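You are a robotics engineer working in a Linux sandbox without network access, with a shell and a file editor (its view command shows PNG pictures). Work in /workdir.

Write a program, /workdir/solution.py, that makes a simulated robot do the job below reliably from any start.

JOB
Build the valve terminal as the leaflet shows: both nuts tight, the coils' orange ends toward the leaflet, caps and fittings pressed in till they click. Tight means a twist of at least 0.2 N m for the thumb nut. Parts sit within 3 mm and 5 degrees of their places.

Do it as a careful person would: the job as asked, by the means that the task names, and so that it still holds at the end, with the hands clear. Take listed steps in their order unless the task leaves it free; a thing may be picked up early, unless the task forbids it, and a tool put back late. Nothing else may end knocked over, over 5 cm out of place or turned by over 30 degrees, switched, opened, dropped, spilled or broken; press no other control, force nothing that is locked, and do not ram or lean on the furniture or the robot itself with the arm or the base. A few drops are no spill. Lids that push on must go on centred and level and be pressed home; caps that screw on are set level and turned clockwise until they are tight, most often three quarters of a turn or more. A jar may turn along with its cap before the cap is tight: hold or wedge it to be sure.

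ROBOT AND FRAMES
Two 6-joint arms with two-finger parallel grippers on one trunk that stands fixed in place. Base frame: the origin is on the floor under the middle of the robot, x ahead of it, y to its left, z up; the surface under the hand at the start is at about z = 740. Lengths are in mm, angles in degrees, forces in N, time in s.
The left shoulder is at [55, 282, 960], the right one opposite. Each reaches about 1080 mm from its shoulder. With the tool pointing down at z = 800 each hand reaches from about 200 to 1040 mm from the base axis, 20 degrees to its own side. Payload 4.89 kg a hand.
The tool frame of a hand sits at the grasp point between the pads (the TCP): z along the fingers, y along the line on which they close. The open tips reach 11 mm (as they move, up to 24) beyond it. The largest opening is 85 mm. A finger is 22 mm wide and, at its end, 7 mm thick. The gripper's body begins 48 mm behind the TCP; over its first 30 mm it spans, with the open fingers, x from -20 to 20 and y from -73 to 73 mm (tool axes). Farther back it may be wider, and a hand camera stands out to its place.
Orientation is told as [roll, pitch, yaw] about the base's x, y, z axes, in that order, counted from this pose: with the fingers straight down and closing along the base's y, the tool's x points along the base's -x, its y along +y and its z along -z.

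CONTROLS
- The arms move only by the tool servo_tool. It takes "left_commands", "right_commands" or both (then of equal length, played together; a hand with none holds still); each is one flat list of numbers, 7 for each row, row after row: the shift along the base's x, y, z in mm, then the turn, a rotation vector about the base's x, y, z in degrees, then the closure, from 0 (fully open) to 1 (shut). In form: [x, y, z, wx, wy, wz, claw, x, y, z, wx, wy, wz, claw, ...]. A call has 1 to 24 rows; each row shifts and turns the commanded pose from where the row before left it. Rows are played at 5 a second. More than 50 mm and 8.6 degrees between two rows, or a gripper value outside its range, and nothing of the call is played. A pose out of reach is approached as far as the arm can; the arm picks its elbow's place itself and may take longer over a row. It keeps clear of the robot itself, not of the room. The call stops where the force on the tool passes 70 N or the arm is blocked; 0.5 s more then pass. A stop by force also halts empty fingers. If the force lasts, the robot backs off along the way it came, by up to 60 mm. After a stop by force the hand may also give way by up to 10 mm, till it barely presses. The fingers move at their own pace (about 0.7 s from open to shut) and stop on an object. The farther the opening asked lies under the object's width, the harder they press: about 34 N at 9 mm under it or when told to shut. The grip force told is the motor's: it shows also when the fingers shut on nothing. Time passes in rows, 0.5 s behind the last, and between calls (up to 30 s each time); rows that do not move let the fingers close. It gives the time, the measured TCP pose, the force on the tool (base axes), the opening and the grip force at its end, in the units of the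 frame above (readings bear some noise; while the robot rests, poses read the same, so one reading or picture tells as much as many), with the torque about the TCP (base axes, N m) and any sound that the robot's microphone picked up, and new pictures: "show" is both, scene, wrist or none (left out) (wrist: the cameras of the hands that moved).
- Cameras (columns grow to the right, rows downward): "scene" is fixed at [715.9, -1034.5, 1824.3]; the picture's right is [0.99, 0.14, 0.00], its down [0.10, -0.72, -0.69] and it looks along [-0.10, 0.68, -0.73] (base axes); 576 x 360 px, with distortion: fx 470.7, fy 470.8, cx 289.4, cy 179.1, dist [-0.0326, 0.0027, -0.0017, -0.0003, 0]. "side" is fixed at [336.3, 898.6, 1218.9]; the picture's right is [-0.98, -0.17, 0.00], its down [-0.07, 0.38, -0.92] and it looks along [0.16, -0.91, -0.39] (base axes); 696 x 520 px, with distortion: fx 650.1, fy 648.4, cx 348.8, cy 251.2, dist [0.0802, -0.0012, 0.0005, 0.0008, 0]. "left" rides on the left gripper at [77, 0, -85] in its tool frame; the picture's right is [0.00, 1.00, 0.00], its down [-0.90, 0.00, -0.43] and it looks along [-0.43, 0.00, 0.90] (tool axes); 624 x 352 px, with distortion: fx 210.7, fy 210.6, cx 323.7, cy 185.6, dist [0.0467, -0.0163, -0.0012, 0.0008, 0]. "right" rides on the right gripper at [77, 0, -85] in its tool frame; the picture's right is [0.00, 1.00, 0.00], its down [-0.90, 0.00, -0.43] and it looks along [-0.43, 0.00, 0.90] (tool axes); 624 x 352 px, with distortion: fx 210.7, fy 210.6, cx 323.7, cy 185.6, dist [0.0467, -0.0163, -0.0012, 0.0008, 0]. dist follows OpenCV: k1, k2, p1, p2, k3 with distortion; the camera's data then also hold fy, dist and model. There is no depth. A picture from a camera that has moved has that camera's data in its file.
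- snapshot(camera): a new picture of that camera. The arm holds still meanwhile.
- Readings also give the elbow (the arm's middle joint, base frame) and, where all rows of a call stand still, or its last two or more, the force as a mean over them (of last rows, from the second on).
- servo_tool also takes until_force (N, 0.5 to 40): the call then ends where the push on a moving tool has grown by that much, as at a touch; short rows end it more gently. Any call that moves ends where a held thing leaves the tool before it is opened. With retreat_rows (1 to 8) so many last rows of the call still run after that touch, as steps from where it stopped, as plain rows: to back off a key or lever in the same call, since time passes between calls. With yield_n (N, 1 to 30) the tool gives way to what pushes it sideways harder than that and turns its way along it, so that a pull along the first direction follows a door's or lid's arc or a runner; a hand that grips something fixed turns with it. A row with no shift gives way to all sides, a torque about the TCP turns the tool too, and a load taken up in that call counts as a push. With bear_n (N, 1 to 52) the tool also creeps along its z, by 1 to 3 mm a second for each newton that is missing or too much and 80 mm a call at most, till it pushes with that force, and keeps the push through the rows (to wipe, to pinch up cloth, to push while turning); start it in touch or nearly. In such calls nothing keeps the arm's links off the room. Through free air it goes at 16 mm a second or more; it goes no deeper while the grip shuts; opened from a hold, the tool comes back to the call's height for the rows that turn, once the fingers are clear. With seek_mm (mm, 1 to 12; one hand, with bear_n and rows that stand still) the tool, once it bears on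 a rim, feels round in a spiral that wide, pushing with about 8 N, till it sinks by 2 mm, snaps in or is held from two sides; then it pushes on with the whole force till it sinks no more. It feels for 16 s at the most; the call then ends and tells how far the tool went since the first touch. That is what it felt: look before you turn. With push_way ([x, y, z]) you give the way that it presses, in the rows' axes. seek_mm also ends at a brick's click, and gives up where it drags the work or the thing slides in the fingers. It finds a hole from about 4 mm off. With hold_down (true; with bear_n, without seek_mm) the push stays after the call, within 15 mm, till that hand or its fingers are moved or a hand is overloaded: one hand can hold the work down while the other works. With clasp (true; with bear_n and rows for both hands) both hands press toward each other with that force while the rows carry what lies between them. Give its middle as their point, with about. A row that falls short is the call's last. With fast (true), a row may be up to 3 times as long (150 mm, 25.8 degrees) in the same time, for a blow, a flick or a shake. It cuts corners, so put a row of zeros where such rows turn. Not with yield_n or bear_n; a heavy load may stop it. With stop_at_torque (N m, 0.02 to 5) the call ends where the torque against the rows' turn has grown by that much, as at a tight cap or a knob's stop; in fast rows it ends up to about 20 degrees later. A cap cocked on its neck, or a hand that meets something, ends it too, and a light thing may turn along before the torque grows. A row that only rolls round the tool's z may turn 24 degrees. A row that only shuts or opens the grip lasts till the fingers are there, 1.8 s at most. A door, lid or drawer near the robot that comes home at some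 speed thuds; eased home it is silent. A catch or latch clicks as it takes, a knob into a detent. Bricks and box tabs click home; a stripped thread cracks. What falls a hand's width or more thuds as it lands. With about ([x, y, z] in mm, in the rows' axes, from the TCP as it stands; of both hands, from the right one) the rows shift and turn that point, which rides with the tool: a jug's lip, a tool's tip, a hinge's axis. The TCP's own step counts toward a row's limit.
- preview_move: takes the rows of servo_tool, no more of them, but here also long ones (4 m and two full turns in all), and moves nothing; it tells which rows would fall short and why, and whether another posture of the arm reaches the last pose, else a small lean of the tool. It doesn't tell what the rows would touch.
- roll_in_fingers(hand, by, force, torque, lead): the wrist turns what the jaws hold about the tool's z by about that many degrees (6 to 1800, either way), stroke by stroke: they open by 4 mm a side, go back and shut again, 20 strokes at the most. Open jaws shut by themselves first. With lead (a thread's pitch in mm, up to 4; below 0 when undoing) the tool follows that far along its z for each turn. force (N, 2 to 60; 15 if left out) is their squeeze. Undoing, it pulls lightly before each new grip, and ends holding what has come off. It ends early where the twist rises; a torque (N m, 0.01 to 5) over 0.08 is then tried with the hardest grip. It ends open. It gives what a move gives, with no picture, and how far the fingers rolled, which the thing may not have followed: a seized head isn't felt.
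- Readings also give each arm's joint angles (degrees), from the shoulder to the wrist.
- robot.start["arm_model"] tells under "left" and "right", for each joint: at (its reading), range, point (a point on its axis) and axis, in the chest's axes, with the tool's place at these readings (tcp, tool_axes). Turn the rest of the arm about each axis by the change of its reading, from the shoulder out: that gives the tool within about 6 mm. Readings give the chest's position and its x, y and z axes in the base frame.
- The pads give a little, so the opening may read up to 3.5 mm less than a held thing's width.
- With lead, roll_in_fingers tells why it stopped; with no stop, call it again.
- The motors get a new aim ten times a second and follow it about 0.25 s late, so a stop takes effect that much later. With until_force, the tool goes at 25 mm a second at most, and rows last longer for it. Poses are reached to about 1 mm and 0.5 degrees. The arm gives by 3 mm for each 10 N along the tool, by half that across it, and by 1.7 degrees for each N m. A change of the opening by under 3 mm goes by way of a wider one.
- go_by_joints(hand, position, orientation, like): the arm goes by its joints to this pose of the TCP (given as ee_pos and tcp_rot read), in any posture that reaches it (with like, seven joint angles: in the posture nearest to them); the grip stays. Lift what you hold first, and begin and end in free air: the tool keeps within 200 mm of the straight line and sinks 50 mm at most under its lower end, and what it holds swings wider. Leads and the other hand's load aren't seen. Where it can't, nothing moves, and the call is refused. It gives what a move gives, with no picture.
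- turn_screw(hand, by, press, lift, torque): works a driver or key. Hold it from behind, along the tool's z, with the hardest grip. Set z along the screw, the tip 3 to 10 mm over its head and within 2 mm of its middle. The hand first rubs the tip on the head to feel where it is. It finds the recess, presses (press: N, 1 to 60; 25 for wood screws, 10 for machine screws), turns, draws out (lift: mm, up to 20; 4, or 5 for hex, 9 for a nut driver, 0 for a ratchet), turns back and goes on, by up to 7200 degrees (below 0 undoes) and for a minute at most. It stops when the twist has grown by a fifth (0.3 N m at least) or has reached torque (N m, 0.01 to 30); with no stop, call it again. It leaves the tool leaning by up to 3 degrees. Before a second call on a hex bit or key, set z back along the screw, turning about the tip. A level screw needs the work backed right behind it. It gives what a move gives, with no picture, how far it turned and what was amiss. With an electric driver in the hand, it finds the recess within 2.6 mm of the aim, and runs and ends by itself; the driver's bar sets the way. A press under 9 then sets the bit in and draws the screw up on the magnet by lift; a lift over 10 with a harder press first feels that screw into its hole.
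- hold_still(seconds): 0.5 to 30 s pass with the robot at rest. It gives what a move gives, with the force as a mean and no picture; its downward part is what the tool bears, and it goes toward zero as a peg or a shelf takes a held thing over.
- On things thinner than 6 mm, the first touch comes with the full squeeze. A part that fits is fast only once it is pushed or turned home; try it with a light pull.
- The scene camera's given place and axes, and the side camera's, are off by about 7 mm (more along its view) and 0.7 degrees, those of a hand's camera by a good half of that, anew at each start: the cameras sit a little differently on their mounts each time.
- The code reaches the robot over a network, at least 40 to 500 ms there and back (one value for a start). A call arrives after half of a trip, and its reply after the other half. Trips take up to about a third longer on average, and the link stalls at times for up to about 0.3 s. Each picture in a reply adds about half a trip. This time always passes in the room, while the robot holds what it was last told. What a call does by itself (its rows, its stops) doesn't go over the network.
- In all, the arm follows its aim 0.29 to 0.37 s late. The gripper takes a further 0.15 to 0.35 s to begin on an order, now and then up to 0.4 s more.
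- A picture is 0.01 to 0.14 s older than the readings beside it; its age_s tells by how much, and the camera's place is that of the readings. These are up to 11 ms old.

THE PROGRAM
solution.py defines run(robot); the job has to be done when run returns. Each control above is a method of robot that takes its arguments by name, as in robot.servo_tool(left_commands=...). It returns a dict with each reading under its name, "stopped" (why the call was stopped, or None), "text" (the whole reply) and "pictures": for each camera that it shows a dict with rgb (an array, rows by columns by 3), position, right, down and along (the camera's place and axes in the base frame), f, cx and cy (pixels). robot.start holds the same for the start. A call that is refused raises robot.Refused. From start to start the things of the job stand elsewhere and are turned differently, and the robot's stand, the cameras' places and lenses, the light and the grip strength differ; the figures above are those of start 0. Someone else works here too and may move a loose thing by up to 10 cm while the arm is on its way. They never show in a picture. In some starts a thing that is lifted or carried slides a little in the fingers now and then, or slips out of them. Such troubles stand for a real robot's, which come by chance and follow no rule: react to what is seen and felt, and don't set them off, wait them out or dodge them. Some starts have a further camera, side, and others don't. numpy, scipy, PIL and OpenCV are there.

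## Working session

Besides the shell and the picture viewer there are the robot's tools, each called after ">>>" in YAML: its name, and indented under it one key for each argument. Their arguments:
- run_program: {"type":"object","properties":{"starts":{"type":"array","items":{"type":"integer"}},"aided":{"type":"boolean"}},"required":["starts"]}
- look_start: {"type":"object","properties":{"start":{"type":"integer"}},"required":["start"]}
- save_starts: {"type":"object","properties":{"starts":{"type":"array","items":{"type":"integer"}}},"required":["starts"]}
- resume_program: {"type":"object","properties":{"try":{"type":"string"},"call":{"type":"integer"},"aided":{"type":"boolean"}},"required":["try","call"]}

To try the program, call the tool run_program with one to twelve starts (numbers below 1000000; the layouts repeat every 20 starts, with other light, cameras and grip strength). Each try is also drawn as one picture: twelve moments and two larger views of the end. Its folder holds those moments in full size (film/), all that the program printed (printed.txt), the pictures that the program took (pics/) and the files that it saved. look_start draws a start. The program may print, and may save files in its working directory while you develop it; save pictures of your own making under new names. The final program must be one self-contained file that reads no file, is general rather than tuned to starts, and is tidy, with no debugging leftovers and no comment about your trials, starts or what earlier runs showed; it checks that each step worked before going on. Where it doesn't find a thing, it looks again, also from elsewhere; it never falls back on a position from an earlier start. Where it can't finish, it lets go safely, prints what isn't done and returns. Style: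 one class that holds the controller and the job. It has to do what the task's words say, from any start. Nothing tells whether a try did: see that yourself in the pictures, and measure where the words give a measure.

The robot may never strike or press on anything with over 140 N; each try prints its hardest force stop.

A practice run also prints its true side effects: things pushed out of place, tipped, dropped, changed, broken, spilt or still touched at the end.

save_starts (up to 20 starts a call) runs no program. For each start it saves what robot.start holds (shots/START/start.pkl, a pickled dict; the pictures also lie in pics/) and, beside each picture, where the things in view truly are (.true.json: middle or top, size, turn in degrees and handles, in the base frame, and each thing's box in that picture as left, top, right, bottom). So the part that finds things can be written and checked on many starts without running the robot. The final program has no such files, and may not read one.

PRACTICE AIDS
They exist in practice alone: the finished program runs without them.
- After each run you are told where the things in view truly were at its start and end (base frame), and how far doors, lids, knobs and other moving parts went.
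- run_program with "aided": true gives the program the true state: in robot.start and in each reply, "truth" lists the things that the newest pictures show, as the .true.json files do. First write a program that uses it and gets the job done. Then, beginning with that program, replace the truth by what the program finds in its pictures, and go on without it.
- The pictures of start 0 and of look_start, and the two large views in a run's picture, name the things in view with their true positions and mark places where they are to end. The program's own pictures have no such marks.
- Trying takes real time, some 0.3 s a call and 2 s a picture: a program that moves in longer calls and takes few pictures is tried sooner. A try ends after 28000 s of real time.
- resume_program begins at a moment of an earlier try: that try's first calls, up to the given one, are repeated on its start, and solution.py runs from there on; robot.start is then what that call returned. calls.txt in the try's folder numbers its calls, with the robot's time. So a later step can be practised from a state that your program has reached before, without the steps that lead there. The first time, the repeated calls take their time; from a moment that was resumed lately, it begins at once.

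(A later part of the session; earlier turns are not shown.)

```bash
cd /workdir; wc -l src/*.py dev/*.py
```

```text
   139 src/a_geom.py
   225 src/b_models.py
   125 src/c_see.py
   152 src/d_ctrl.py
   204 src/e_find.py
   119 src/f_plan.py
   393 src/g_job.py
    60 dev/base.py
     4 dev/build.py
    51 dev/cal0.py
    38 dev/cal1.py
    31 dev/eng.py
    54 dev/exp.py
    30 dev/hook.py
    68 dev/shape.py
    65 dev/survey_prog.py
    35 dev/t1.py
    17 dev/t2.py
    24 dev/t3.py
    15 dev/t4.py
    17 dev/t5.py
    16 dev/t6.py
    34 dev/t7.py
    18 dev/t8.py
   118 dev/vis.py
  2052 total
```

```bash
cd /workdir; cat src/a_geom.py src/b_models.py
```

```text
"""Builds the valve terminal: finds the parts with the hand cameras, plans grasps clear of the room, seats and checks them."""
from functools import lru_cache
from itertools import product
from types import SimpleNamespace as NS

import cv2
import numpy as np
from numpy.linalg import inv, norm
from scipy.spatial.transform import Rotation

HANDS = ('left', 'right')
SIDE = {'left': 1, 'right': -1}
DOWN = np.diag([-1.0, 1.0, -1.0])
UP = np.array([0.0, 0.0, 1.0])
FULL_WIDTH = 85.3
LENS, LENS_AXIS = np.array([77.0, 0.0, -85.0]), np.array([-0.43, 0.0, 0.9])


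def turn(*vector):
    return Rotation.from_rotvec(vector, degrees=True).as_matrix()


def rotvec(rotation):
    return Rotation.from_matrix(rotation).as_rotvec(degrees=True)


def frame(place=(0, 0, 0), rotation=np.eye(3)):
    pose = np.eye(4)
    pose[:3, :3], pose[:3, 3] = rotation, place
    return pose


def twist(vector):
    return frame(vector[:3], turn(*vector[3:]))


def raised(pose, height):
    return frame((0, 0, height)) @ pose


def apply(pose, points):
    """Points carried by one pose, or by each of a stack of poses."""
    return np.asarray(points) @ np.swapaxes(pose[..., :3, :3], -1, -2) + (pose[:, None, :3, 3] if pose.ndim == 3 else pose[:3, 3])


def unit(vectors):
    return vectors / (norm(vectors, axis=-1, keepdims=True) + 1e-12)


def wrap(angle):
    return (angle + 180) % 360 - 180


def swing(start, end):
    """The shortest turn that takes one direction to another."""
    axis = np.cross(start, end)
    return turn(*unit(axis) * np.degrees(np.arctan2(norm(axis), np.dot(start, end))))


def heading(pose):
    return np.degrees(np.arctan2(pose[1, 0], pose[0, 0]))


def box(paint, x0, x1, y0, y1, z0, z1):
    ring = np.array([[x0, y0], [x1, y0], [x1, y1], [x0, y1]], float)
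    return paint, np.c_[ring, [z0] * 4], np.c_[ring, [z1] * 4]


def rod(paint, radius, z0, z1, at=(0, 0), top=None, along_x=False, sides=20):
    angles = np.arange(sides) * 2 * np.pi / sides
    ring = np.c_[np.cos(angles), np.sin(angles)] * (1 + 3.3 / sides ** 2)
    low, high = np.c_[ring * radius + at, [z0] * sides], np.c_[ring * (top or radius) + at, [z1] * sides]
    return (paint, low[:, [2, 0, 1]], high[:, [2, 0, 1]]) if along_x else (paint, low, high)


def spot(paint, radius, z, at=(0, 0)):
    return rod(paint, radius, z, z + 0.1, at, sides=12)


def shape(*solids):
    """Corners, faces and edges of a thing made of convex prisms."""
    corners, normals, offsets, ends, faces, owner, first = [], [], [], [], [], [], []
    for index, (_, low, high) in enumerate(solids):
        count, corner0, face0 = len(low), sum(map(len, corners)), sum(map(len, normals))
        i = np.arange(count)
        j = (i + 1) % count
        top = np.cross(low[1] - low[0], low[2] - low[1])
        corners.append(np.vstack([low, high]))
        normals.append(unit(np.vstack([np.cross(low[j] - low, high - low), -top, top])))
        offsets.append((normals[-1] * np.vstack([low, low[0], high[0]])).sum(1))
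        ends.append(np.vstack([np.c_[i, j], np.c_[i, j] + count, np.c_[j, j + count]]) + corner0)
        faces.append(np.vstack([np.c_[i, [count] * count], np.c_[i, [count + 1] * count], np.c_[i, j]]) + face0)
        owner.append(np.c_[[index] * 3 * count, np.repeat([0, 1, 2], count)])
        first.append(face0)
    model = NS(solids=solids, corners=np.vstack(corners), normals=np.vstack(normals), offsets=np.concatenate(offsets),
               ends=np.vstack(ends), faces=np.vstack(faces), first=np.array(first), paints=np.array([s[0] for s in solids]))
    model.owner, model.tier = np.vstack(owner).T
    model.sharp = (model.normals[model.faces[:, 0]] * model.normals[model.faces[:, 1]]).sum(1) < 0.4
    model.flat = np.array([norm(high[0] - low[0]) < 0.3 for _, low, high in solids])
    model.middles = np.array([(low.mean(0) + high.mean(0)) / 2 for _, low, high in solids])
    return model


def cast(model, pose, origin, directions):
    """How far each ray runs before it meets each solid of a model."""
    origin = (origin - pose[:3, 3]) @ pose[:3, :3]
    slope = (directions @ (pose[:3, :3] @ model.normals.T)).astype(np.float32)
    with np.errstate(divide='ignore', invalid='ignore'):
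        run = (model.offsets - model.normals @ origin).astype(np.float32) / slope
    enter = np.maximum.reduceat(np.where(slope < 0, run, -np.inf), model.first, axis=1)
    leave = np.minimum.reduceat(np.where(slope >= 0, run, np.inf), model.first, axis=1)
    return np.where((enter < leave) & (enter > 0), enter, np.inf)


def project(view, points):
    local = (points - view.pose[:3, 3]) @ view.pose[:3, :3]
    depth = np.maximum(local[..., 2], 2)
    x, y = local[..., 0] / depth, local[..., 1] / depth
    k1, k2, p1, p2, k3 = view.dist
    r2 = np.minimum(x * x + y * y, 3.6)
    gain = 1 + r2 * (k1 + r2 * (k2 + r2 * k3))
    return np.stack([x * gain + 2 * p1 * x * y + p2 * (r2 + 2 * x * x),
                     y * gain + 2 * p2 * x * y + p1 * (r2 + 2 * y * y)], -1) * view.focal + view.centre


def rays(view, pixels):
    matrix = np.array([[view.focal[0], 0, view.centre[0]], [0, view.focal[1], view.centre[1]], [0, 0, 1]])
    plane = cv2.undistortPointsIter(np.asarray(pixels, float).reshape(-1, 1, 2), matrix, view.dist, None, None, (3, 20, 1e-7))[:, 0]
    return unit(np.c_[plane, np.ones(len(plane))] @ view.pose[:3, :3].T)


def sample(image, pixels):
    pixels = np.clip(pixels, -1e4, 1e4).astype(np.float32)
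    return cv2.remap(image, pixels[..., 0], pixels[..., 1], cv2.INTER_LINEAR, borderMode=cv2.BORDER_REPLICATE)


def tip_reach(width):
    """How far the finger tips stand beyond the TCP at this opening."""
    return np.sqrt(57.5 ** 2 - (width / 2 - 5.7) ** 2) - 33


def valve(paint, ports):
    return shape(box(paint, -40, 40, -13, 13, 0, 28.3), rod('olive', 4.5, 28.3, 64, (26, 0), sides=12),
                 *[spot('hole', 2.9, 28.3, (x, 0)) for x in (4, -29)],
                 *[rod('metal', 4.3, -52, -40, (y, 14), along_x=True, sides=12) for y in ports])


def tray(paint, length, width, rim=9):
    x, y = length / 2, width / 2
    return shape(box(paint, 3 - x, x - 3, 3 - y, y - 3, 0, TRAY_FLOOR), box(paint, -x, x, -y, 3 - y, 0, rim), box(paint, -x, x, y - 3, y, 0, rim),
                 box(paint, -x, 3 - x, -y, y, 0, rim), box(paint, x - 3, x, -y, y, 0, rim))


def leaflet():
    """A leaning sheet on its stand; the origin is the middle of its lower edge."""
    ring = np.array([[0, 0], [142, 257], [189, 0]], float)
    return shape(('paper', np.insert(ring, 1, -210, axis=1), np.insert(ring, 1, 210, axis=1)))


def fingers(width):
    """Finger tips, fingers, outer and inner links and palm, as limits of boxes in the tool frame."""
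    half, tip = width / 2, tip_reach(width)
    one_side = ((11, half, half + 7.5, tip - 7, tip), (11, half, half + 13, tip - 41, tip - 7),
                (14, half, half + 33, -80, tip - 41), (20, half - 2, half + 14, -80, tip - 45))
    return [(-x, x, *sorted([side * y0, side * y1]), z0, z1) for side in (1, -1) for x, y0, y1, z0, z1 in one_side] + [(-21, 21, -44, 44, -80, -48)]


@lru_cache(None)
def hand_points(width):
    """Points all over the hand, its camera and its wrist, the densest on the fingers."""
    bulk = [(-16, 16, -70, 70, -105, -62), (55, 105, -32, 32, -125, -70), (-58, 60, -35, 35, -125, -80), (-45, 45, -45, 45, -200, -100)]
    points = []
    for limits in fingers(width) + bulk:
        low, high = np.reshape(limits, (3, 2)).T
        gap = 4 if high[0] == 11 else 8 if low[2] == -80 else 15
        grid = np.stack(np.meshgrid(*[np.linspace(a, b, int((b - a) / gap) + 2) for a, b in zip(low, high)]), -1).reshape(-1, 3)
        points.append(grid[((grid == low) | (grid == high)).any(1)])
    return np.vstack(points)


ROWS = (75, 25, -25, -75)
PORTS = ((24, 156), (-24, 156), (24, -158), (-30, -158))
STUDS = ((-12.5, 116), (-12.5, -116))
DECK, TRAY_FLOOR, RACK_TOP, STEM = 24, 4, 18, 15
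RACK_HOLES = ((55, 22), (55, -22), (8, 0), (-48, 0))
MODELS = {
    'blue valve': valve('blue', (0,)),
    'white valve': valve('white', (6.3, -6.3)),
    'bar': shape(box('steel', -130, 130, -9, 9, 0, 10), *[spot('hole', 3.5, 10, (x, 0)) for x in (116, -116)]),
    'nut': shape(rod('brass', 13, 5, 15), rod('brass', 7, 0, 5), spot('hole', 3.2, 15), spot('hole', 3.2, -0.1)),
    'coil': shape(box('black', -13, 13, -12, 12, 0, 26), box('orange', 13, 25.5, -10, 10, 3, 23),
                  spot('hole', 5, 26), spot('hole', 5, -0.1), spot('dial', 2.3, 23, (19.5, 0))),
    'cap': shape(rod('red', 9, 0, 13.4), spot('hole', 4.8, -0.1)),
    'silencer': shape(rod('brown', 7.5, 21, 50, top=6.5), rod('black', 7.8, 15, 21), rod('black', 3.7, 0, 15, sides=12)),
    'gauge': shape(rod('black', 20, 27, 46), rod('dial', 18.6, 46, 46.1), rod('brass', 6.5, 15, 27), rod('metal', 3.7, 0, 15, sides=12)),
    'green fitting': shape(rod('green', 9, 15, 32), rod('metal', 5, 32, 46), rod('metal', 3.7, 0, 15, sides=12)),
    'manifold': shape(box('metal', -48, 48, -180, 180, -DECK, 0), *[box('gasket', -40, 40, y - 12.8, y + 12.8, 0, 0.1) for y in ROWS],
                      *[spot('disc', 3.5, 0.1, (x, y)) for x in (-12.5, 18, 31) for y in ROWS], *[spot('ring', 7.3, 0, at) for at in PORTS]),
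    'posts': shape(*[rod('metal', radius, 0, height, at, sides=8) for at in STUDS for radius, height in ((7, 28), (3.2, 55))],
                   *[rod('metal', 2.7, 0, 10, (x, y), sides=8) for x in (4, -29) for y in ROWS], box('metal', -13, 13, -203, 203, -DECK, 8 - DECK)),
    'surroundings': shape(box('wall', 438, 700, -900, 900, -DECK, 900), box('wall', -100, 440, -900, -566, -DECK, 190),
                          box('wall', -34, 214, -566, -444, -DECK, 10 - DECK), box('wall', -10, 195, -566, -472, -DECK, 45 - DECK)),
    'leaflet': leaflet(),
    'long tray': tray('light', 370, 84),
    'dark tray': tray('dark', 260, 151),
    'yellow tray': tray('yellow', 161, 151),
    'rack': shape(box('beige', -75, 75, -38, 38, 0, RACK_TOP), *[spot('hole', 4, RACK_TOP, at) for at in RACK_HOLES]),
}
ROUND = ('nut', 'cap', 'silencer', 'gauge', 'green fitting')
FITTINGS = ('silencer', 'gauge', 'green fitting')
FURNITURE = ('leaflet', 'long tray', 'dark tray', 'yellow tray', 'rack')
LEAST_MERIT = 0.27
KEY_SOLIDS = {'blue valve': (0,), 'white valve': (0, 1), 'coil': (1,), 'gauge': (0, 1)}
EDGE_SIGN = {'gasket': 1, 'disc': -1, 'ring': 1, 'hole': 1}

# Hue and its spread, then the ranges of saturation and value, once the table has its reference colour.
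TABLE_COLOUR = np.array([127, 140, 151])
PAINTS = {
    'red': (1, 7, .38, 1, .12, .95), 'orange': (22, 6, .45, 1, .25, .95), 'brass': (42, 6, .5, .8, .15, 1.1),
    'dull brass': (42, 6, .5, .8, .15, .55), 'brown': (37, 5, .42, .65, .14, .48), 'olive': (56, 14, .16, .42, .2, .7),
    'green': (137, 14, .3, .8, .12, .65), 'blue': (214, 6, .45, 1, .14, .9), 'white': (0, 999, 0, .06, .24, 1),
    'dial': (0, 999, 0, .06, .6, 1.2), 'black': (0, 999, 0, 1, .01, .25), 'hole': (0, 999, 0, 1, .01, .2),
    'steel': (215, 200, 0, .14, .13, .36), 'light': (0, 999, 0, .04, .45, .75), 'dark': (0, 999, 0, .05, .22, .42),
    'yellow': (42, 5, .55, 1, .5, .95), 'beige': (45, 12, .11, .2, .35, .85), 'paper': (45, 40, .03, .12, .4, .85),
}


def likeness(rgb, paint):
    """How well colours agree with paints (rows of PAINTS), from 0 to 1."""
    hue, saturation, value = np.moveaxis(cv2.cvtColor(rgb, cv2.COLOR_RGB2HSV), -1, 0)
    middle, spread, s0, s1, v0, v1 = np.moveaxis(np.asarray(paint, np.float32), -1, 0)
    value = value / 255 + 1e-3
    misfit = (wrap(hue - middle) / spread) ** 2 + ((saturation - np.clip(saturation, s0, s1)) / 0.045) ** 2
    return np.exp(-0.5 * (misfit + (np.log(value / np.clip(value, v0, v1)) / 0.18) ** 2))


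def surface(solid, count, rng):
    """Random points on a prism, their normals and the prism's area."""
    _, low, high = solid
    low_next, high_next = np.roll(low, -1, 0), np.roll(high, -1, 0)
    facets = np.concatenate([np.stack(np.broadcast_arrays(*corners), 1) for corners in (
        (low, low_next, high), (low_next, high_next, high), (low.mean(0), low_next, low), (high.mean(0), high, high_next))])
    normals = np.cross(facets[:, 1] - facets[:, 0], facets[:, 2] - facets[:, 0])
    areas = norm(normals, axis=1) / 2
    chosen = rng.choice(len(areas), count, p=areas / areas.sum())
    points = (facets[chosen] * rng.dirichlet([1, 1, 1], count)[..., None]).sum(1)
    return points, unit(normals[chosen]), areas.sum()


def stencils(model, body=48, rim=24, count=160):
    """For many viewing directions: points on the painted faces, and pairs of points astride the silhouette."""
    rng = np.random.default_rng(0)
    painted = [index for index, paint in enumerate(model.paints) if paint in PAINTS]
    points, normals, areas = zip(*[surface(model.solids[index], 300, rng) for index in painted])
    points, normals, weights, owner = np.vstack(points), np.vstack(normals), np.repeat(areas, 300) ** 0.7, np.repeat(painted, 300)
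    height = 1 - (2 * np.arange(count) + 1) / count
    angle = np.arange(count) * np.pi * (3 - np.sqrt(5))
    directions = np.c_[np.sqrt(1 - height ** 2)[:, None] * np.c_[np.cos(angle), np.sin(angle)], height]
    middle, size = model.corners.mean(0), np.ptp(model.corners, axis=0).max()
    colours = np.array([PAINTS.get(paint, PAINTS['hole']) for paint in model.paints], np.float32)
    places, paints, step = [], [], 1.8 + size / 120
    for direction in directions:
        eye = middle + direction * (250 + 2 * size)
        met = cast(model, np.eye(4), eye, unit(points - eye)).min(1)
        chance = weights * np.maximum(normals @ direction, 0) * (met > norm(points - eye, axis=1) - 0.05) + 1e-9
        inside = rng.choice(len(points), body, p=chance / chance.sum())
        view = NS(pose=frame(eye, swing(UP, -direction)), focal=np.array([500, 500]), centre=np.array([0, 0]), dist=np.zeros(5))
        edge, pixels, normal, solid = outline(view, model, np.eye(4), gap=np.clip(size / 20, 1, 8))
        outward = np.c_[normal, 0 * solid] @ view.pose[:3, :3].T * step
        chance = np.isinf(cast(model, np.eye(4), eye, unit(edge + outward - eye)).min(1)) * np.isin(solid, painted) + 1e-9
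        pairs = np.searchsorted(np.cumsum(chance) / chance.sum(), (np.arange(rim) + 0.5) / rim)
        places.append(np.vstack([points[inside], (edge - outward)[pairs], (edge + outward)[pairs]]))
        paints.append(colours[np.r_[owner[inside], solid[pairs], solid[pairs]]])
    return NS(directions=directions, places=np.array(places), paints=np.array(paints), middle=middle, body=body, rim=rim)


@lru_cache(None)
def skin(kind):
    """Points all over a part."""
    rng, model = np.random.default_rng(0), MODELS[kind]
    return np.vstack([model.corners[::3], *[surface(solid, 120, rng)[0] for solid, flat in zip(model.solids, model.flat) if not flat]])


def within(kind, points, margin):
    """Which points, in a part's own frame, lie inside it or less than the margin outside."""
    model = MODELS[kind]
    return (np.maximum.reduceat(points @ model.normals.T - model.offsets, model.first, axis=-1) < margin).any(-1)


def overlap(kind, pose, other_kind, other_pose):
    between = inv(other_pose) @ pose
    return max(within(other_kind, apply(between, skin(kind)), -1).mean(), within(kind, apply(inv(between), skin(other_kind)), -1).mean()) > 0.04 or \
        norm(apply(between, MODELS[kind].middles[0]) - MODELS[other_kind].middles[0]) < 10


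# For each kind of part: how far above its seat it is clear of it, whether it clicks, and where it may be gripped
# (solid, the part's axis along which the fingers close, extra cost).
KINDS = {
    'blue valve': NS(lead=13, clicks=False, zones=((0, 1, 0), (1, 0, 7))),
    'white valve': NS(lead=13, clicks=False, zones=((0, 1, 0), (1, 0, 7))),
    'bar': NS(lead=30, clicks=False, zones=((0, 1, 0), (0, 2, 3))),
    'nut': NS(lead=20, clicks=False, zones=((0, 1, 0),)),
    'coil': NS(lead=39, clicks=False, zones=((0, 1, 0), (0, 0, 1.5), (0, 2, 3))),
    'cap': NS(lead=13, clicks=True, zones=((0, 1, 0),)),
    'silencer': NS(lead=19, clicks=True, zones=((0, 1, 0),)),
    'gauge': NS(lead=19, clicks=True, zones=((0, 1, 0),)),
    'green fitting': NS(lead=19, clicks=True, zones=((0, 1, 0),)),
}
NUT_TRAVEL, NUT_TORQUE = 5.7, 0.35

# The leaflet's steps: each part and its seat in the manifold's frame, whose x points to the leaflet.
STEPS = [
    *[(kind, frame((0, y, 0))) for kind, y in zip(('blue valve', 'white valve', 'white valve', 'blue valve'), ROWS)],
    ('bar', frame((STUDS[0][0], 0, 28.3), turn(0, 0, 90))),
    *[('nut', frame((*at, 38.3))) for at in STUDS],
    *[('coil', frame((26, y, 28.3))) for y in ROWS],
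    *[('cap', frame((26, y, 54.3))) for y in ROWS],
    *[(kind, frame((*at, -14.5))) for kind, at in zip(('silencer', 'silencer', 'gauge', 'green fitting'), PORTS)],
]
CELL, MAP_CORNER, MAP_SIZE = 1.5, np.array([100.0, -900.0]), (760, 1200)
MARGINS, MARGIN_COSTS = (0.5, 2, 4.5, 8, 14), (np.inf, 9, 3.5, 1.2, 0.35, 0)
LEAST_GAP, LOOK_RISE = 2.5, 65
WRIST, WRIST_LINK, WRIST_OFFSET, LONGEST = 242, 100, 127, 808


def likewise(kind, pose):
    """The poses of a part that cannot be told from this one."""
    if kind in ROUND:
        axis = pose[:3, 2]
        level = unit(np.cross(UP, axis)) if abs(axis[2]) < 0.999 else unit(np.cross(axis, [1, 0, 0]))
        pose = frame(pose[:3, 3], np.c_[np.cross(level, axis), level, axis])
    return pose @ np.array([frame(rotation=turn(0, 0, yaw)) for yaw in range(0, 360, 15 if kind in ROUND else 180 if kind == 'bar' else 360)])


@lru_cache(None)
def grasps(kind):
    """Tool poses in a part's frame that grip it, the firmest first."""
    model, found = MODELS[kind], []
    for solid, axis, extra in KINDS[kind].zones:
        corners = np.vstack(model.solids[solid][1:])
        if (kind, axis) == ('coil', 0):
            corners = model.corners
        low, high = corners.min(0), corners.max(0)
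        centre, size, closing = (low + high) / 2, high - low, np.eye(3)[axis]
        extent = size * (1 - closing) * ([0, 0, 1] if len(model.solids[solid][1]) > 4 else 1)
        contact = centre + np.stack(np.meshgrid(*[np.linspace(-e / 2, e / 2, int(e) + 1) for e in extent]), -1).reshape(-1, 3)
        width, tip = size[axis], tip_reach(size[axis])
        near = hand_points(round(width + 2 * LEAST_GAP))
        near = near[near[:, 2] > -60][::2]
        straight = -UP if axis < 2 else np.eye(3)[1]
        shifts = (0, -3, 3, -6, 6, -9, 9) if size.max() < 50 else (0, -8, 8, -16, 16, -25, 25)
        for sign, angle, shift, depth in product((1,) if kind in ROUND else (1, -1), range(0, 360, 15), shifts, (10, 7, 4, 2, 0, -2, -5)):
            along = turn(*closing * angle) @ straight
            rotation = np.c_[np.cross(sign * closing, along), sign * closing, along]
            tool = frame(centre - rotation @ [shift, 0, tip - depth], rotation)
            touched = (contact - tool[:3, 3]) @ rotation
            touched = touched[(abs(touched[:, 0]) < 10) & (touched[:, 2] < tip - 1) & (touched[:, 2] > tip - 36)]
            hold = len(touched) ** (1 / np.count_nonzero(extent))
            if hold >= 6:
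                weight = (centre - tool[:3, 3]) @ rotation
                cost = extra + 12 / hold + (touched[:, 0].mean() / 6) ** 2 + (weight[0] / 20) ** 2
                if not within(kind, apply(tool, near[:: 1 if extra else 5]), 0.5).any():
                    found.append(NS(tool=tool, width=width, cost=cost))
    return sorted(found, key=lambda grasp: grasp.cost)
```

```bash
cd /workdir; cat src/c_see.py src/d_ctrl.py
```

```text
def shown(view, pixels):
    """Whether pixels lie in the picture and are not behind the hand."""
    if not hasattr(view, 'open'):
        return np.ones(pixels.shape[:-1], bool)
    index = np.clip(np.rint(pixels), 0, np.array(view.open.shape[::-1]) - 1).astype(int)
    return view.open[index[..., 1], index[..., 0]] > 0


def outline(view, model, pose, others=(), gap=1.5):
    """Points on the edges of a model that a view shows, their pixels, outward normals in the picture and solids."""
    eye = view.pose[:3, 3]
    front = (model.normals @ ((eye - pose[:3, 3]) @ pose[:3, :3]) > model.offsets)[model.faces]
    seen = (front[:, 0] != front[:, 1]) | (front.all(1) & model.sharp)
    edges = np.flatnonzero(np.where(model.flat[model.owner], (model.tier < 2) & front[:, 1], seen))
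    ends = apply(pose, model.corners)[model.ends[edges]]
    lengths = np.minimum(norm(project(view, ends[:, 1]) - project(view, ends[:, 0]), axis=1), 700)
    run = np.r_[0, np.cumsum(lengths)]
    stations = np.arange(gap / 2, run[-1], gap)
    index = np.searchsorted(run, stations, 'right') - 1
    along, owner = (ends[:, 1] - ends[:, 0])[index], model.owner[edges[index]]
    points = ends[index, 0] + along * ((stations - run[index]) / lengths[index])[:, None]
    pixels, directions = project(view, points), unit(points - eye)
    depth = cast(model, pose, eye, directions)
    depth[np.arange(len(owner)), owner] = np.inf
    depth[:, model.flat] = np.inf
    depth = np.hstack([depth, *[cast(*other, eye, directions) for other in others]]).min(1)
    keep = shown(view, pixels) & (depth > norm(points - eye, axis=1) - 0.3)
    points, pixels, along, owner = points[keep], pixels[keep], along[keep], owner[keep]
    normal = unit(project(view, points + along * 1e-3) - pixels)[:, ::-1] * [1, -1]
    normal *= np.sign(((pixels - project(view, apply(pose, model.middles[owner]))) * normal).sum(1) + 1e-9)[:, None]
    return points, pixels, normal, owner


def edge_misses(view, model, pose, reach, others=()):
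    """For each outline point: how a shift of it moves its picture, how far off the nearest true edge is, and how clear that is."""
    points, pixels, normal, owner = outline(view, model, pose, others)
    if not len(points):
        return points, points, np.zeros(0), np.zeros(0)
    steps = np.arange(-reach - 1, reach + 1.01, 0.5)
    profile = sample(view.image, pixels[:, None] + normal[:, None] * steps[:, None])
    slope = profile[:, 2:] - profile[:, :-2]
    sign = np.array([EDGE_SIGN.get(paint, 0) for paint in model.paints])[owner, None]
    slope = np.where(sign == 0, norm(slope, axis=2), slope.sum(2) * sign * 0.58)
    peaks = (slope[:, 1:-1] >= slope[:, :-2]) & (slope[:, 1:-1] > slope[:, 2:])
    best = np.argmax(np.where(peaks, slope[:, 1:-1], 0) * np.exp(-(steps[2:-2] / reach) ** 2), 1)
    row = np.arange(len(best))
    before, peak, after = (slope[row, best + k] for k in range(3))
    miss = steps[best + 2] + 0.25 * np.clip((before - after) / np.minimum(before - 2 * peak + after, -1e-6), -1, 1)
    pull = np.stack([((project(view, points + 0.01 * axis) - pixels) * normal).sum(1) * 100 for axis in np.eye(3)], 1)
    return points, pull, miss, peaks[row, best] * np.maximum(peak, 0) ** 2 / (peak ** 2 + 64)


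def levers(pose, points, pull):
    """How the pictures of points move with a shift and a turn of a frame."""
    pull = pull @ pose[:3, :3]
    return np.c_[pull, np.radians(np.cross(apply(inv(pose), points), pull))]


def robust_step(matrix, miss, weight, scale, slack, drift):
    """Least squares that discounts outliers and keeps the whole drift within about the slack; also the share of edges met."""
    step, prior = np.zeros(len(drift)), np.diag(1 / np.square(slack, dtype=float))
    for _ in range(6):
        trust = weight / (1 + ((matrix @ step - miss) / scale) ** 2)
        step = np.linalg.solve(matrix.T @ (matrix * trust[:, None]) + prior, matrix.T @ (trust * miss) - prior @ drift)
    return step, (weight * np.exp(-((matrix @ step - miss) / 0.7) ** 2)).sum() / max(len(miss), 1)


def fit(views, model, pose, slack, others=(), reaches=(4, 3, 2, 1.5), axes=None):
    """Draws a model onto the edges in the views. The slack counts along and about the given axes, by default the base's."""
    pivot = frame(apply(pose, model.middles[0])) if axes is None else axes
    held, drift, quality = inv(pivot) @ pose, np.zeros(6), 0.0
    for reach in reaches:
        points, pull, miss, weight = map(np.concatenate, zip(*[edge_misses(view, model, pivot @ held, reach, others) for view in views]))
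        step, quality = robust_step(levers(pivot, points, pull), miss, weight, reach / 4, slack, drift)
        pivot, drift = pivot @ twist(step), drift + step
    return pivot @ held, quality


def resemblance(views, model, poses, others=()):
    """How much the views look like the model at each pose: the right paints inside, and contrast along the silhouette."""
    if not hasattr(model, 'stencils'):
        model.stencils = stencils(model)
    sheet = model.stencils
    body, rim = slice(sheet.body), slice(sheet.body, sheet.body + sheet.rim)
    sums = np.zeros((4, len(poses)))
    for view in views:
        eye = view.pose[:3, 3]
        towards = eye - apply(poses, sheet.middle[None])[:, 0]
        index = (np.einsum('pji,pj->pi', poses[:, :3, :3], towards) @ sheet.directions.T).argmax(1)
        points = apply(poses, sheet.places[index])
        pixels = project(view, points)
        colours, seen = sample(view.image, pixels), shown(view, pixels)
        for other in others:
            met = cast(*other, eye, unit(points - eye).reshape(-1, 3)).min(1).reshape(seen.shape)
            seen &= (met > norm(points - eye, axis=2) - 3) | (np.arange(seen.shape[1]) >= rim.stop)
        like = likeness(colours, sheet.paints[index])
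        inner, outer = colours[:, rim], colours[:, rim.stop:]
        contrast = 1 - np.exp(-(norm(inner - outer, axis=2) / (0.06 * norm(inner + outer, axis=2) + 6)) ** 2)
        border = contrast * (0.4 + 0.6 * like[:, rim]) * (1 - 0.25 * like[:, rim.stop:])
        astride = seen[:, rim] & seen[:, rim.stop:]
        sums += np.array([(like * seen)[:, body].mean(1), seen[:, body].mean(1), (border * astride).mean(1), astride.mean(1)]) / norm(towards, axis=1) ** 2
    doubt = 0.08 / min(norm(view.pose[:3, 3] - poses[0, :3, 3]) for view in views) ** 2
    return sums[0] / (sums[1] + doubt) * (0.2 + 0.8 * sums[2] / (sums[3] + doubt))


def restings(kind):
    """Turns that put a thing on each side that it can rest on."""
    if kind in FURNITURE or kind == 'bar':
        return [np.eye(3)]
    sides = [np.eye(3), turn(90, 0, 0), turn(180, 0, 0)]
    return sides if kind in ROUND else sides + [turn(-90, 0, 0), turn(0, 90, 0), turn(0, -90, 0)]


def tilt(pose):
    return np.degrees(np.arccos(np.clip(pose[2, 2], -1, 1)))


def lowest(kind, poses):
    return apply(poses, MODELS[kind].corners)[..., 2].min(-1)


def middle(kind, pose):
    return apply(pose, MODELS[kind].middles[0])


class ValveTerminal:
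    """Drives the two arms and builds the terminal."""

    class Trouble(Exception):
        """A step went wrong and has to be tried again."""

    def __init__(self, robot):
        self.robot, self.reply, self.heard = robot, robot.start, ''
        self.random = np.random.default_rng(0)
        chest = np.array(robot.start['chest position'], float)
        self.shoulder = {hand: chest + [60, 420 * SIDE[hand], 0] for hand in HANDS}
        self.claw = {hand: 0.0 for hand in HANDS}
        self.mount, self.balance = {}, {hand: np.ones(3, np.float32) for hand in HANDS}
        self.deck, self.table, self.fixtures, self.merits = None, 740.0, {}, {}
        self.parts = [NS(kind=kind, pose=None, seated=False, failed=[]) for kind, _ in STEPS]
        self.busy, self.load, self.parked = None, None, set()
        self.steps, self.calibrated, self.upset, self.stale = list(STEPS), False, False, None

    # Moving

    def tool(self, hand):
        return frame(self.reply[hand + '_ee_pos'], Rotation.from_euler('xyz', self.reply[hand + '_tcp_rot'], degrees=True).as_matrix() @ DOWN)

    def width(self, hand):
        return float(np.clip(self.reply[hand + '_grip_width'], 0, FULL_WIDTH))

    def attitude(self, hand, pose):
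        """A tool pose as place, lean and yaw, the yaw counted within the range of the last joint."""
        lean, arm = swing(-UP, pose[:3, 2]), self.posture(hand, pose)
        yaw = heading(lean.T @ pose[:3, :3] @ DOWN)
        return np.r_[pose[:3, 3], rotvec(lean)[:2], arm.roll + arm.pan + wrap(yaw - arm.roll - arm.pan)]

    def pose_of(self, attitude):
        return frame(attitude[:3], turn(*attitude[3:5], 0) @ turn(0, 0, attitude[5]) @ DOWN)

    def servo(self, hand, rows, show=False, **options):
        """Plays rows of shifts and turns. Gives why they were stopped, or None."""
        for first in range(0, len(rows), 24):
            numbers = [float(number) for row in rows[first:first + 24] for number in (*row, self.claw[hand])]
            pictures = {'show': 'wrist'} if show and first + 24 >= len(rows) else {}
            self.reply = self.robot.servo_tool(**{hand + '_commands': numbers}, **options, **pictures)
            self.heard += ''.join(line for line in self.reply['text'].split('\n') if 'heard' in line)
            if self.reply['stopped']:
                break
        if self.load and self.load.hand == hand and self.width(hand) < 0.5 * self.load.width:
            part, self.load = self.load.part, None
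            raise self.Trouble(f'the {part.kind} slipped out of the fingers')
        return self.reply['stopped']

    def follow(self, hand, corners, step=45, still=1, **options):
        """Goes from where the tool is through these attitudes."""
        path = [self.attitude(hand, self.tool(hand))]
        for corner in corners:
            change = abs(corner - path[-1])
            if change.max() > 0.02:
                count = int(max(norm(change[:3]) / step, (norm(change[3:5]) + change[5]) / 8)) + 1
                path += list(np.linspace(path[-1], corner, count + 1)[1:])
        poses = [self.pose_of(attitude) for attitude in path]
        rows = [[*(after[:3, 3] - before[:3, 3]), *rotvec(after[:3, :3] @ before[:3, :3].T)] for before, after in zip(poses, poses[1:])]
        return self.servo(hand, rows + [[0] * 6] * max(still, not rows), **options)

    def move(self, hand, goal, **options):
        return self.follow(hand, [self.attitude(hand, goal)], **options)

    def lower(self, hand, goal, force=5, step=4):
        """Goes straight to a pose, but stops at a touch."""
        return self.move(hand, goal, step=step, still=0, until_force=force)

    def lift(self, hand, height, **options):
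        return self.move(hand, raised(self.tool(hand), height), **{'step': 15, **options})

    def trim(self, hand, goal, within=0.45):
        """Takes out the error that a move has left."""
        for _ in range(4):
            tool = self.tool(hand)
            shift, rotation = goal[:3, 3] - tool[:3, 3], rotvec(goal[:3, :3] @ tool[:3, :3].T)
            if norm(shift * [1, 1, 0.5]) < within and norm(rotation) < 0.4:
                break
            if norm(shift) > 8 or norm(rotation) > 4:
                self.move(hand, goal, step=20)
            else:
                self.servo(hand, [[*shift * 0.8, *rotation * 0.8], [0] * 6])

    def travel(self, hand, goal, **options):
        """Goes to a pose over everything in between, the other hand out of the way."""
        other = HANDS[hand == 'left']
        if other not in self.parked:
            self.park(other)
        self.busy = hand
        self.parked.discard(hand)
        for _ in range(2):
            stopped = self.follow(hand, self.route(hand, goal), **options)
            if stopped:
                self.lift(hand, 30)
                raise self.Trouble(f'a move was stopped: {stopped}')
            if norm((self.tool(hand) - goal)[:3, 3]) < 12:
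                return
        raise self.Trouble('a pose is out of reach')

    def park(self, hand):
        goal = frame((430, 560 * SIDE[hand], self.table + 260), DOWN)
        self.follow(hand, self.route(hand, goal) if self.deck is not None else [self.attitude(hand, goal)])
        self.parked.add(hand)

    def set_opening(self, hand, width):
        """Sets the opening that the next rows ask for."""
        self.claw[hand] = float(np.clip(1 - width / FULL_WIDTH, 0, 1))

    def open_to(self, hand, width):
        self.set_opening(hand, width)
        self.servo(hand, [[0] * 6])

    # Looking

    def look(self, hand):
        """A view from the hand's camera where it is now."""
        picture = (self.reply.get('pictures') or {}).get(hand) or self.robot.snapshot(camera=hand)['pictures'][hand]
        tool, axes = self.tool(hand), Rotation.from_matrix(np.c_[picture['right'], picture['down'], picture['along']]).as_matrix()
        view = NS(hand=hand, tool=tool, width=self.width(hand), wrist=frame(tool[:3, 3], axes), rgb=picture['rgb'],
                  focal=np.array([picture['f'], picture.get('fy', picture['f'])]), centre=np.array([picture['cx'], picture['cy']]),
                  dist=np.array(picture.get('dist', np.zeros(5)), float))
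        self.mount.setdefault(hand, inv(view.wrist) @ frame(picture['position'], axes))
        return self.develop(view)

    def develop(self, view):
        """Gives a view its place, its colours and its mask of the hand, by the camera's present calibration."""
        view.pose = view.wrist @ self.mount[view.hand]
        view.image = cv2.GaussianBlur(view.rgb.astype(np.float32), (0, 0), 0.5) * self.balance[view.hand]
        view.open = np.zeros(view.rgb.shape[:2], np.uint8)
        view.open[3:-3, 3:-3] = 1
        for limits in fingers(view.width):
            corners = np.vstack(box('black', *np.add(limits, [-1, 1] * 3))[1:])
            cv2.fillConvexPoly(view.open, cv2.convexHull(np.rint(project(view, apply(view.tool, corners))).astype(np.int32)), 0)
        return view

    def look_from(self, hand, pose):
        """A view from this tool pose, or from as near to it as is clear and within reach."""
        obstacles = self.obstacles(self.things())
        for _ in range(40):
            if self.posture(hand, pose).stretch > LONGEST - 10:
                pose = frame(10 * unit((self.shoulder[hand] - pose[:3, 3]) * [1, 1, 0])) @ pose
            elif self.room(obstacles, raised(pose, -15)[None], 0)[0] < len(MARGINS):
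                pose = frame((-7, 0, 7)) @ pose
        self.set_opening(hand, 0)
        self.travel(hand, pose, still=2, show=True)
        return self.look(hand)

    def look_at(self, hand, place, yaw, lean, distance):
        rotation = turn(*lean, 0) @ turn(0, 0, yaw) @ DOWN
        return self.look_from(hand, frame(place - rotation @ (LENS + distance * unit(np.array([-0.3, 0, 0.95]))), rotation))
```

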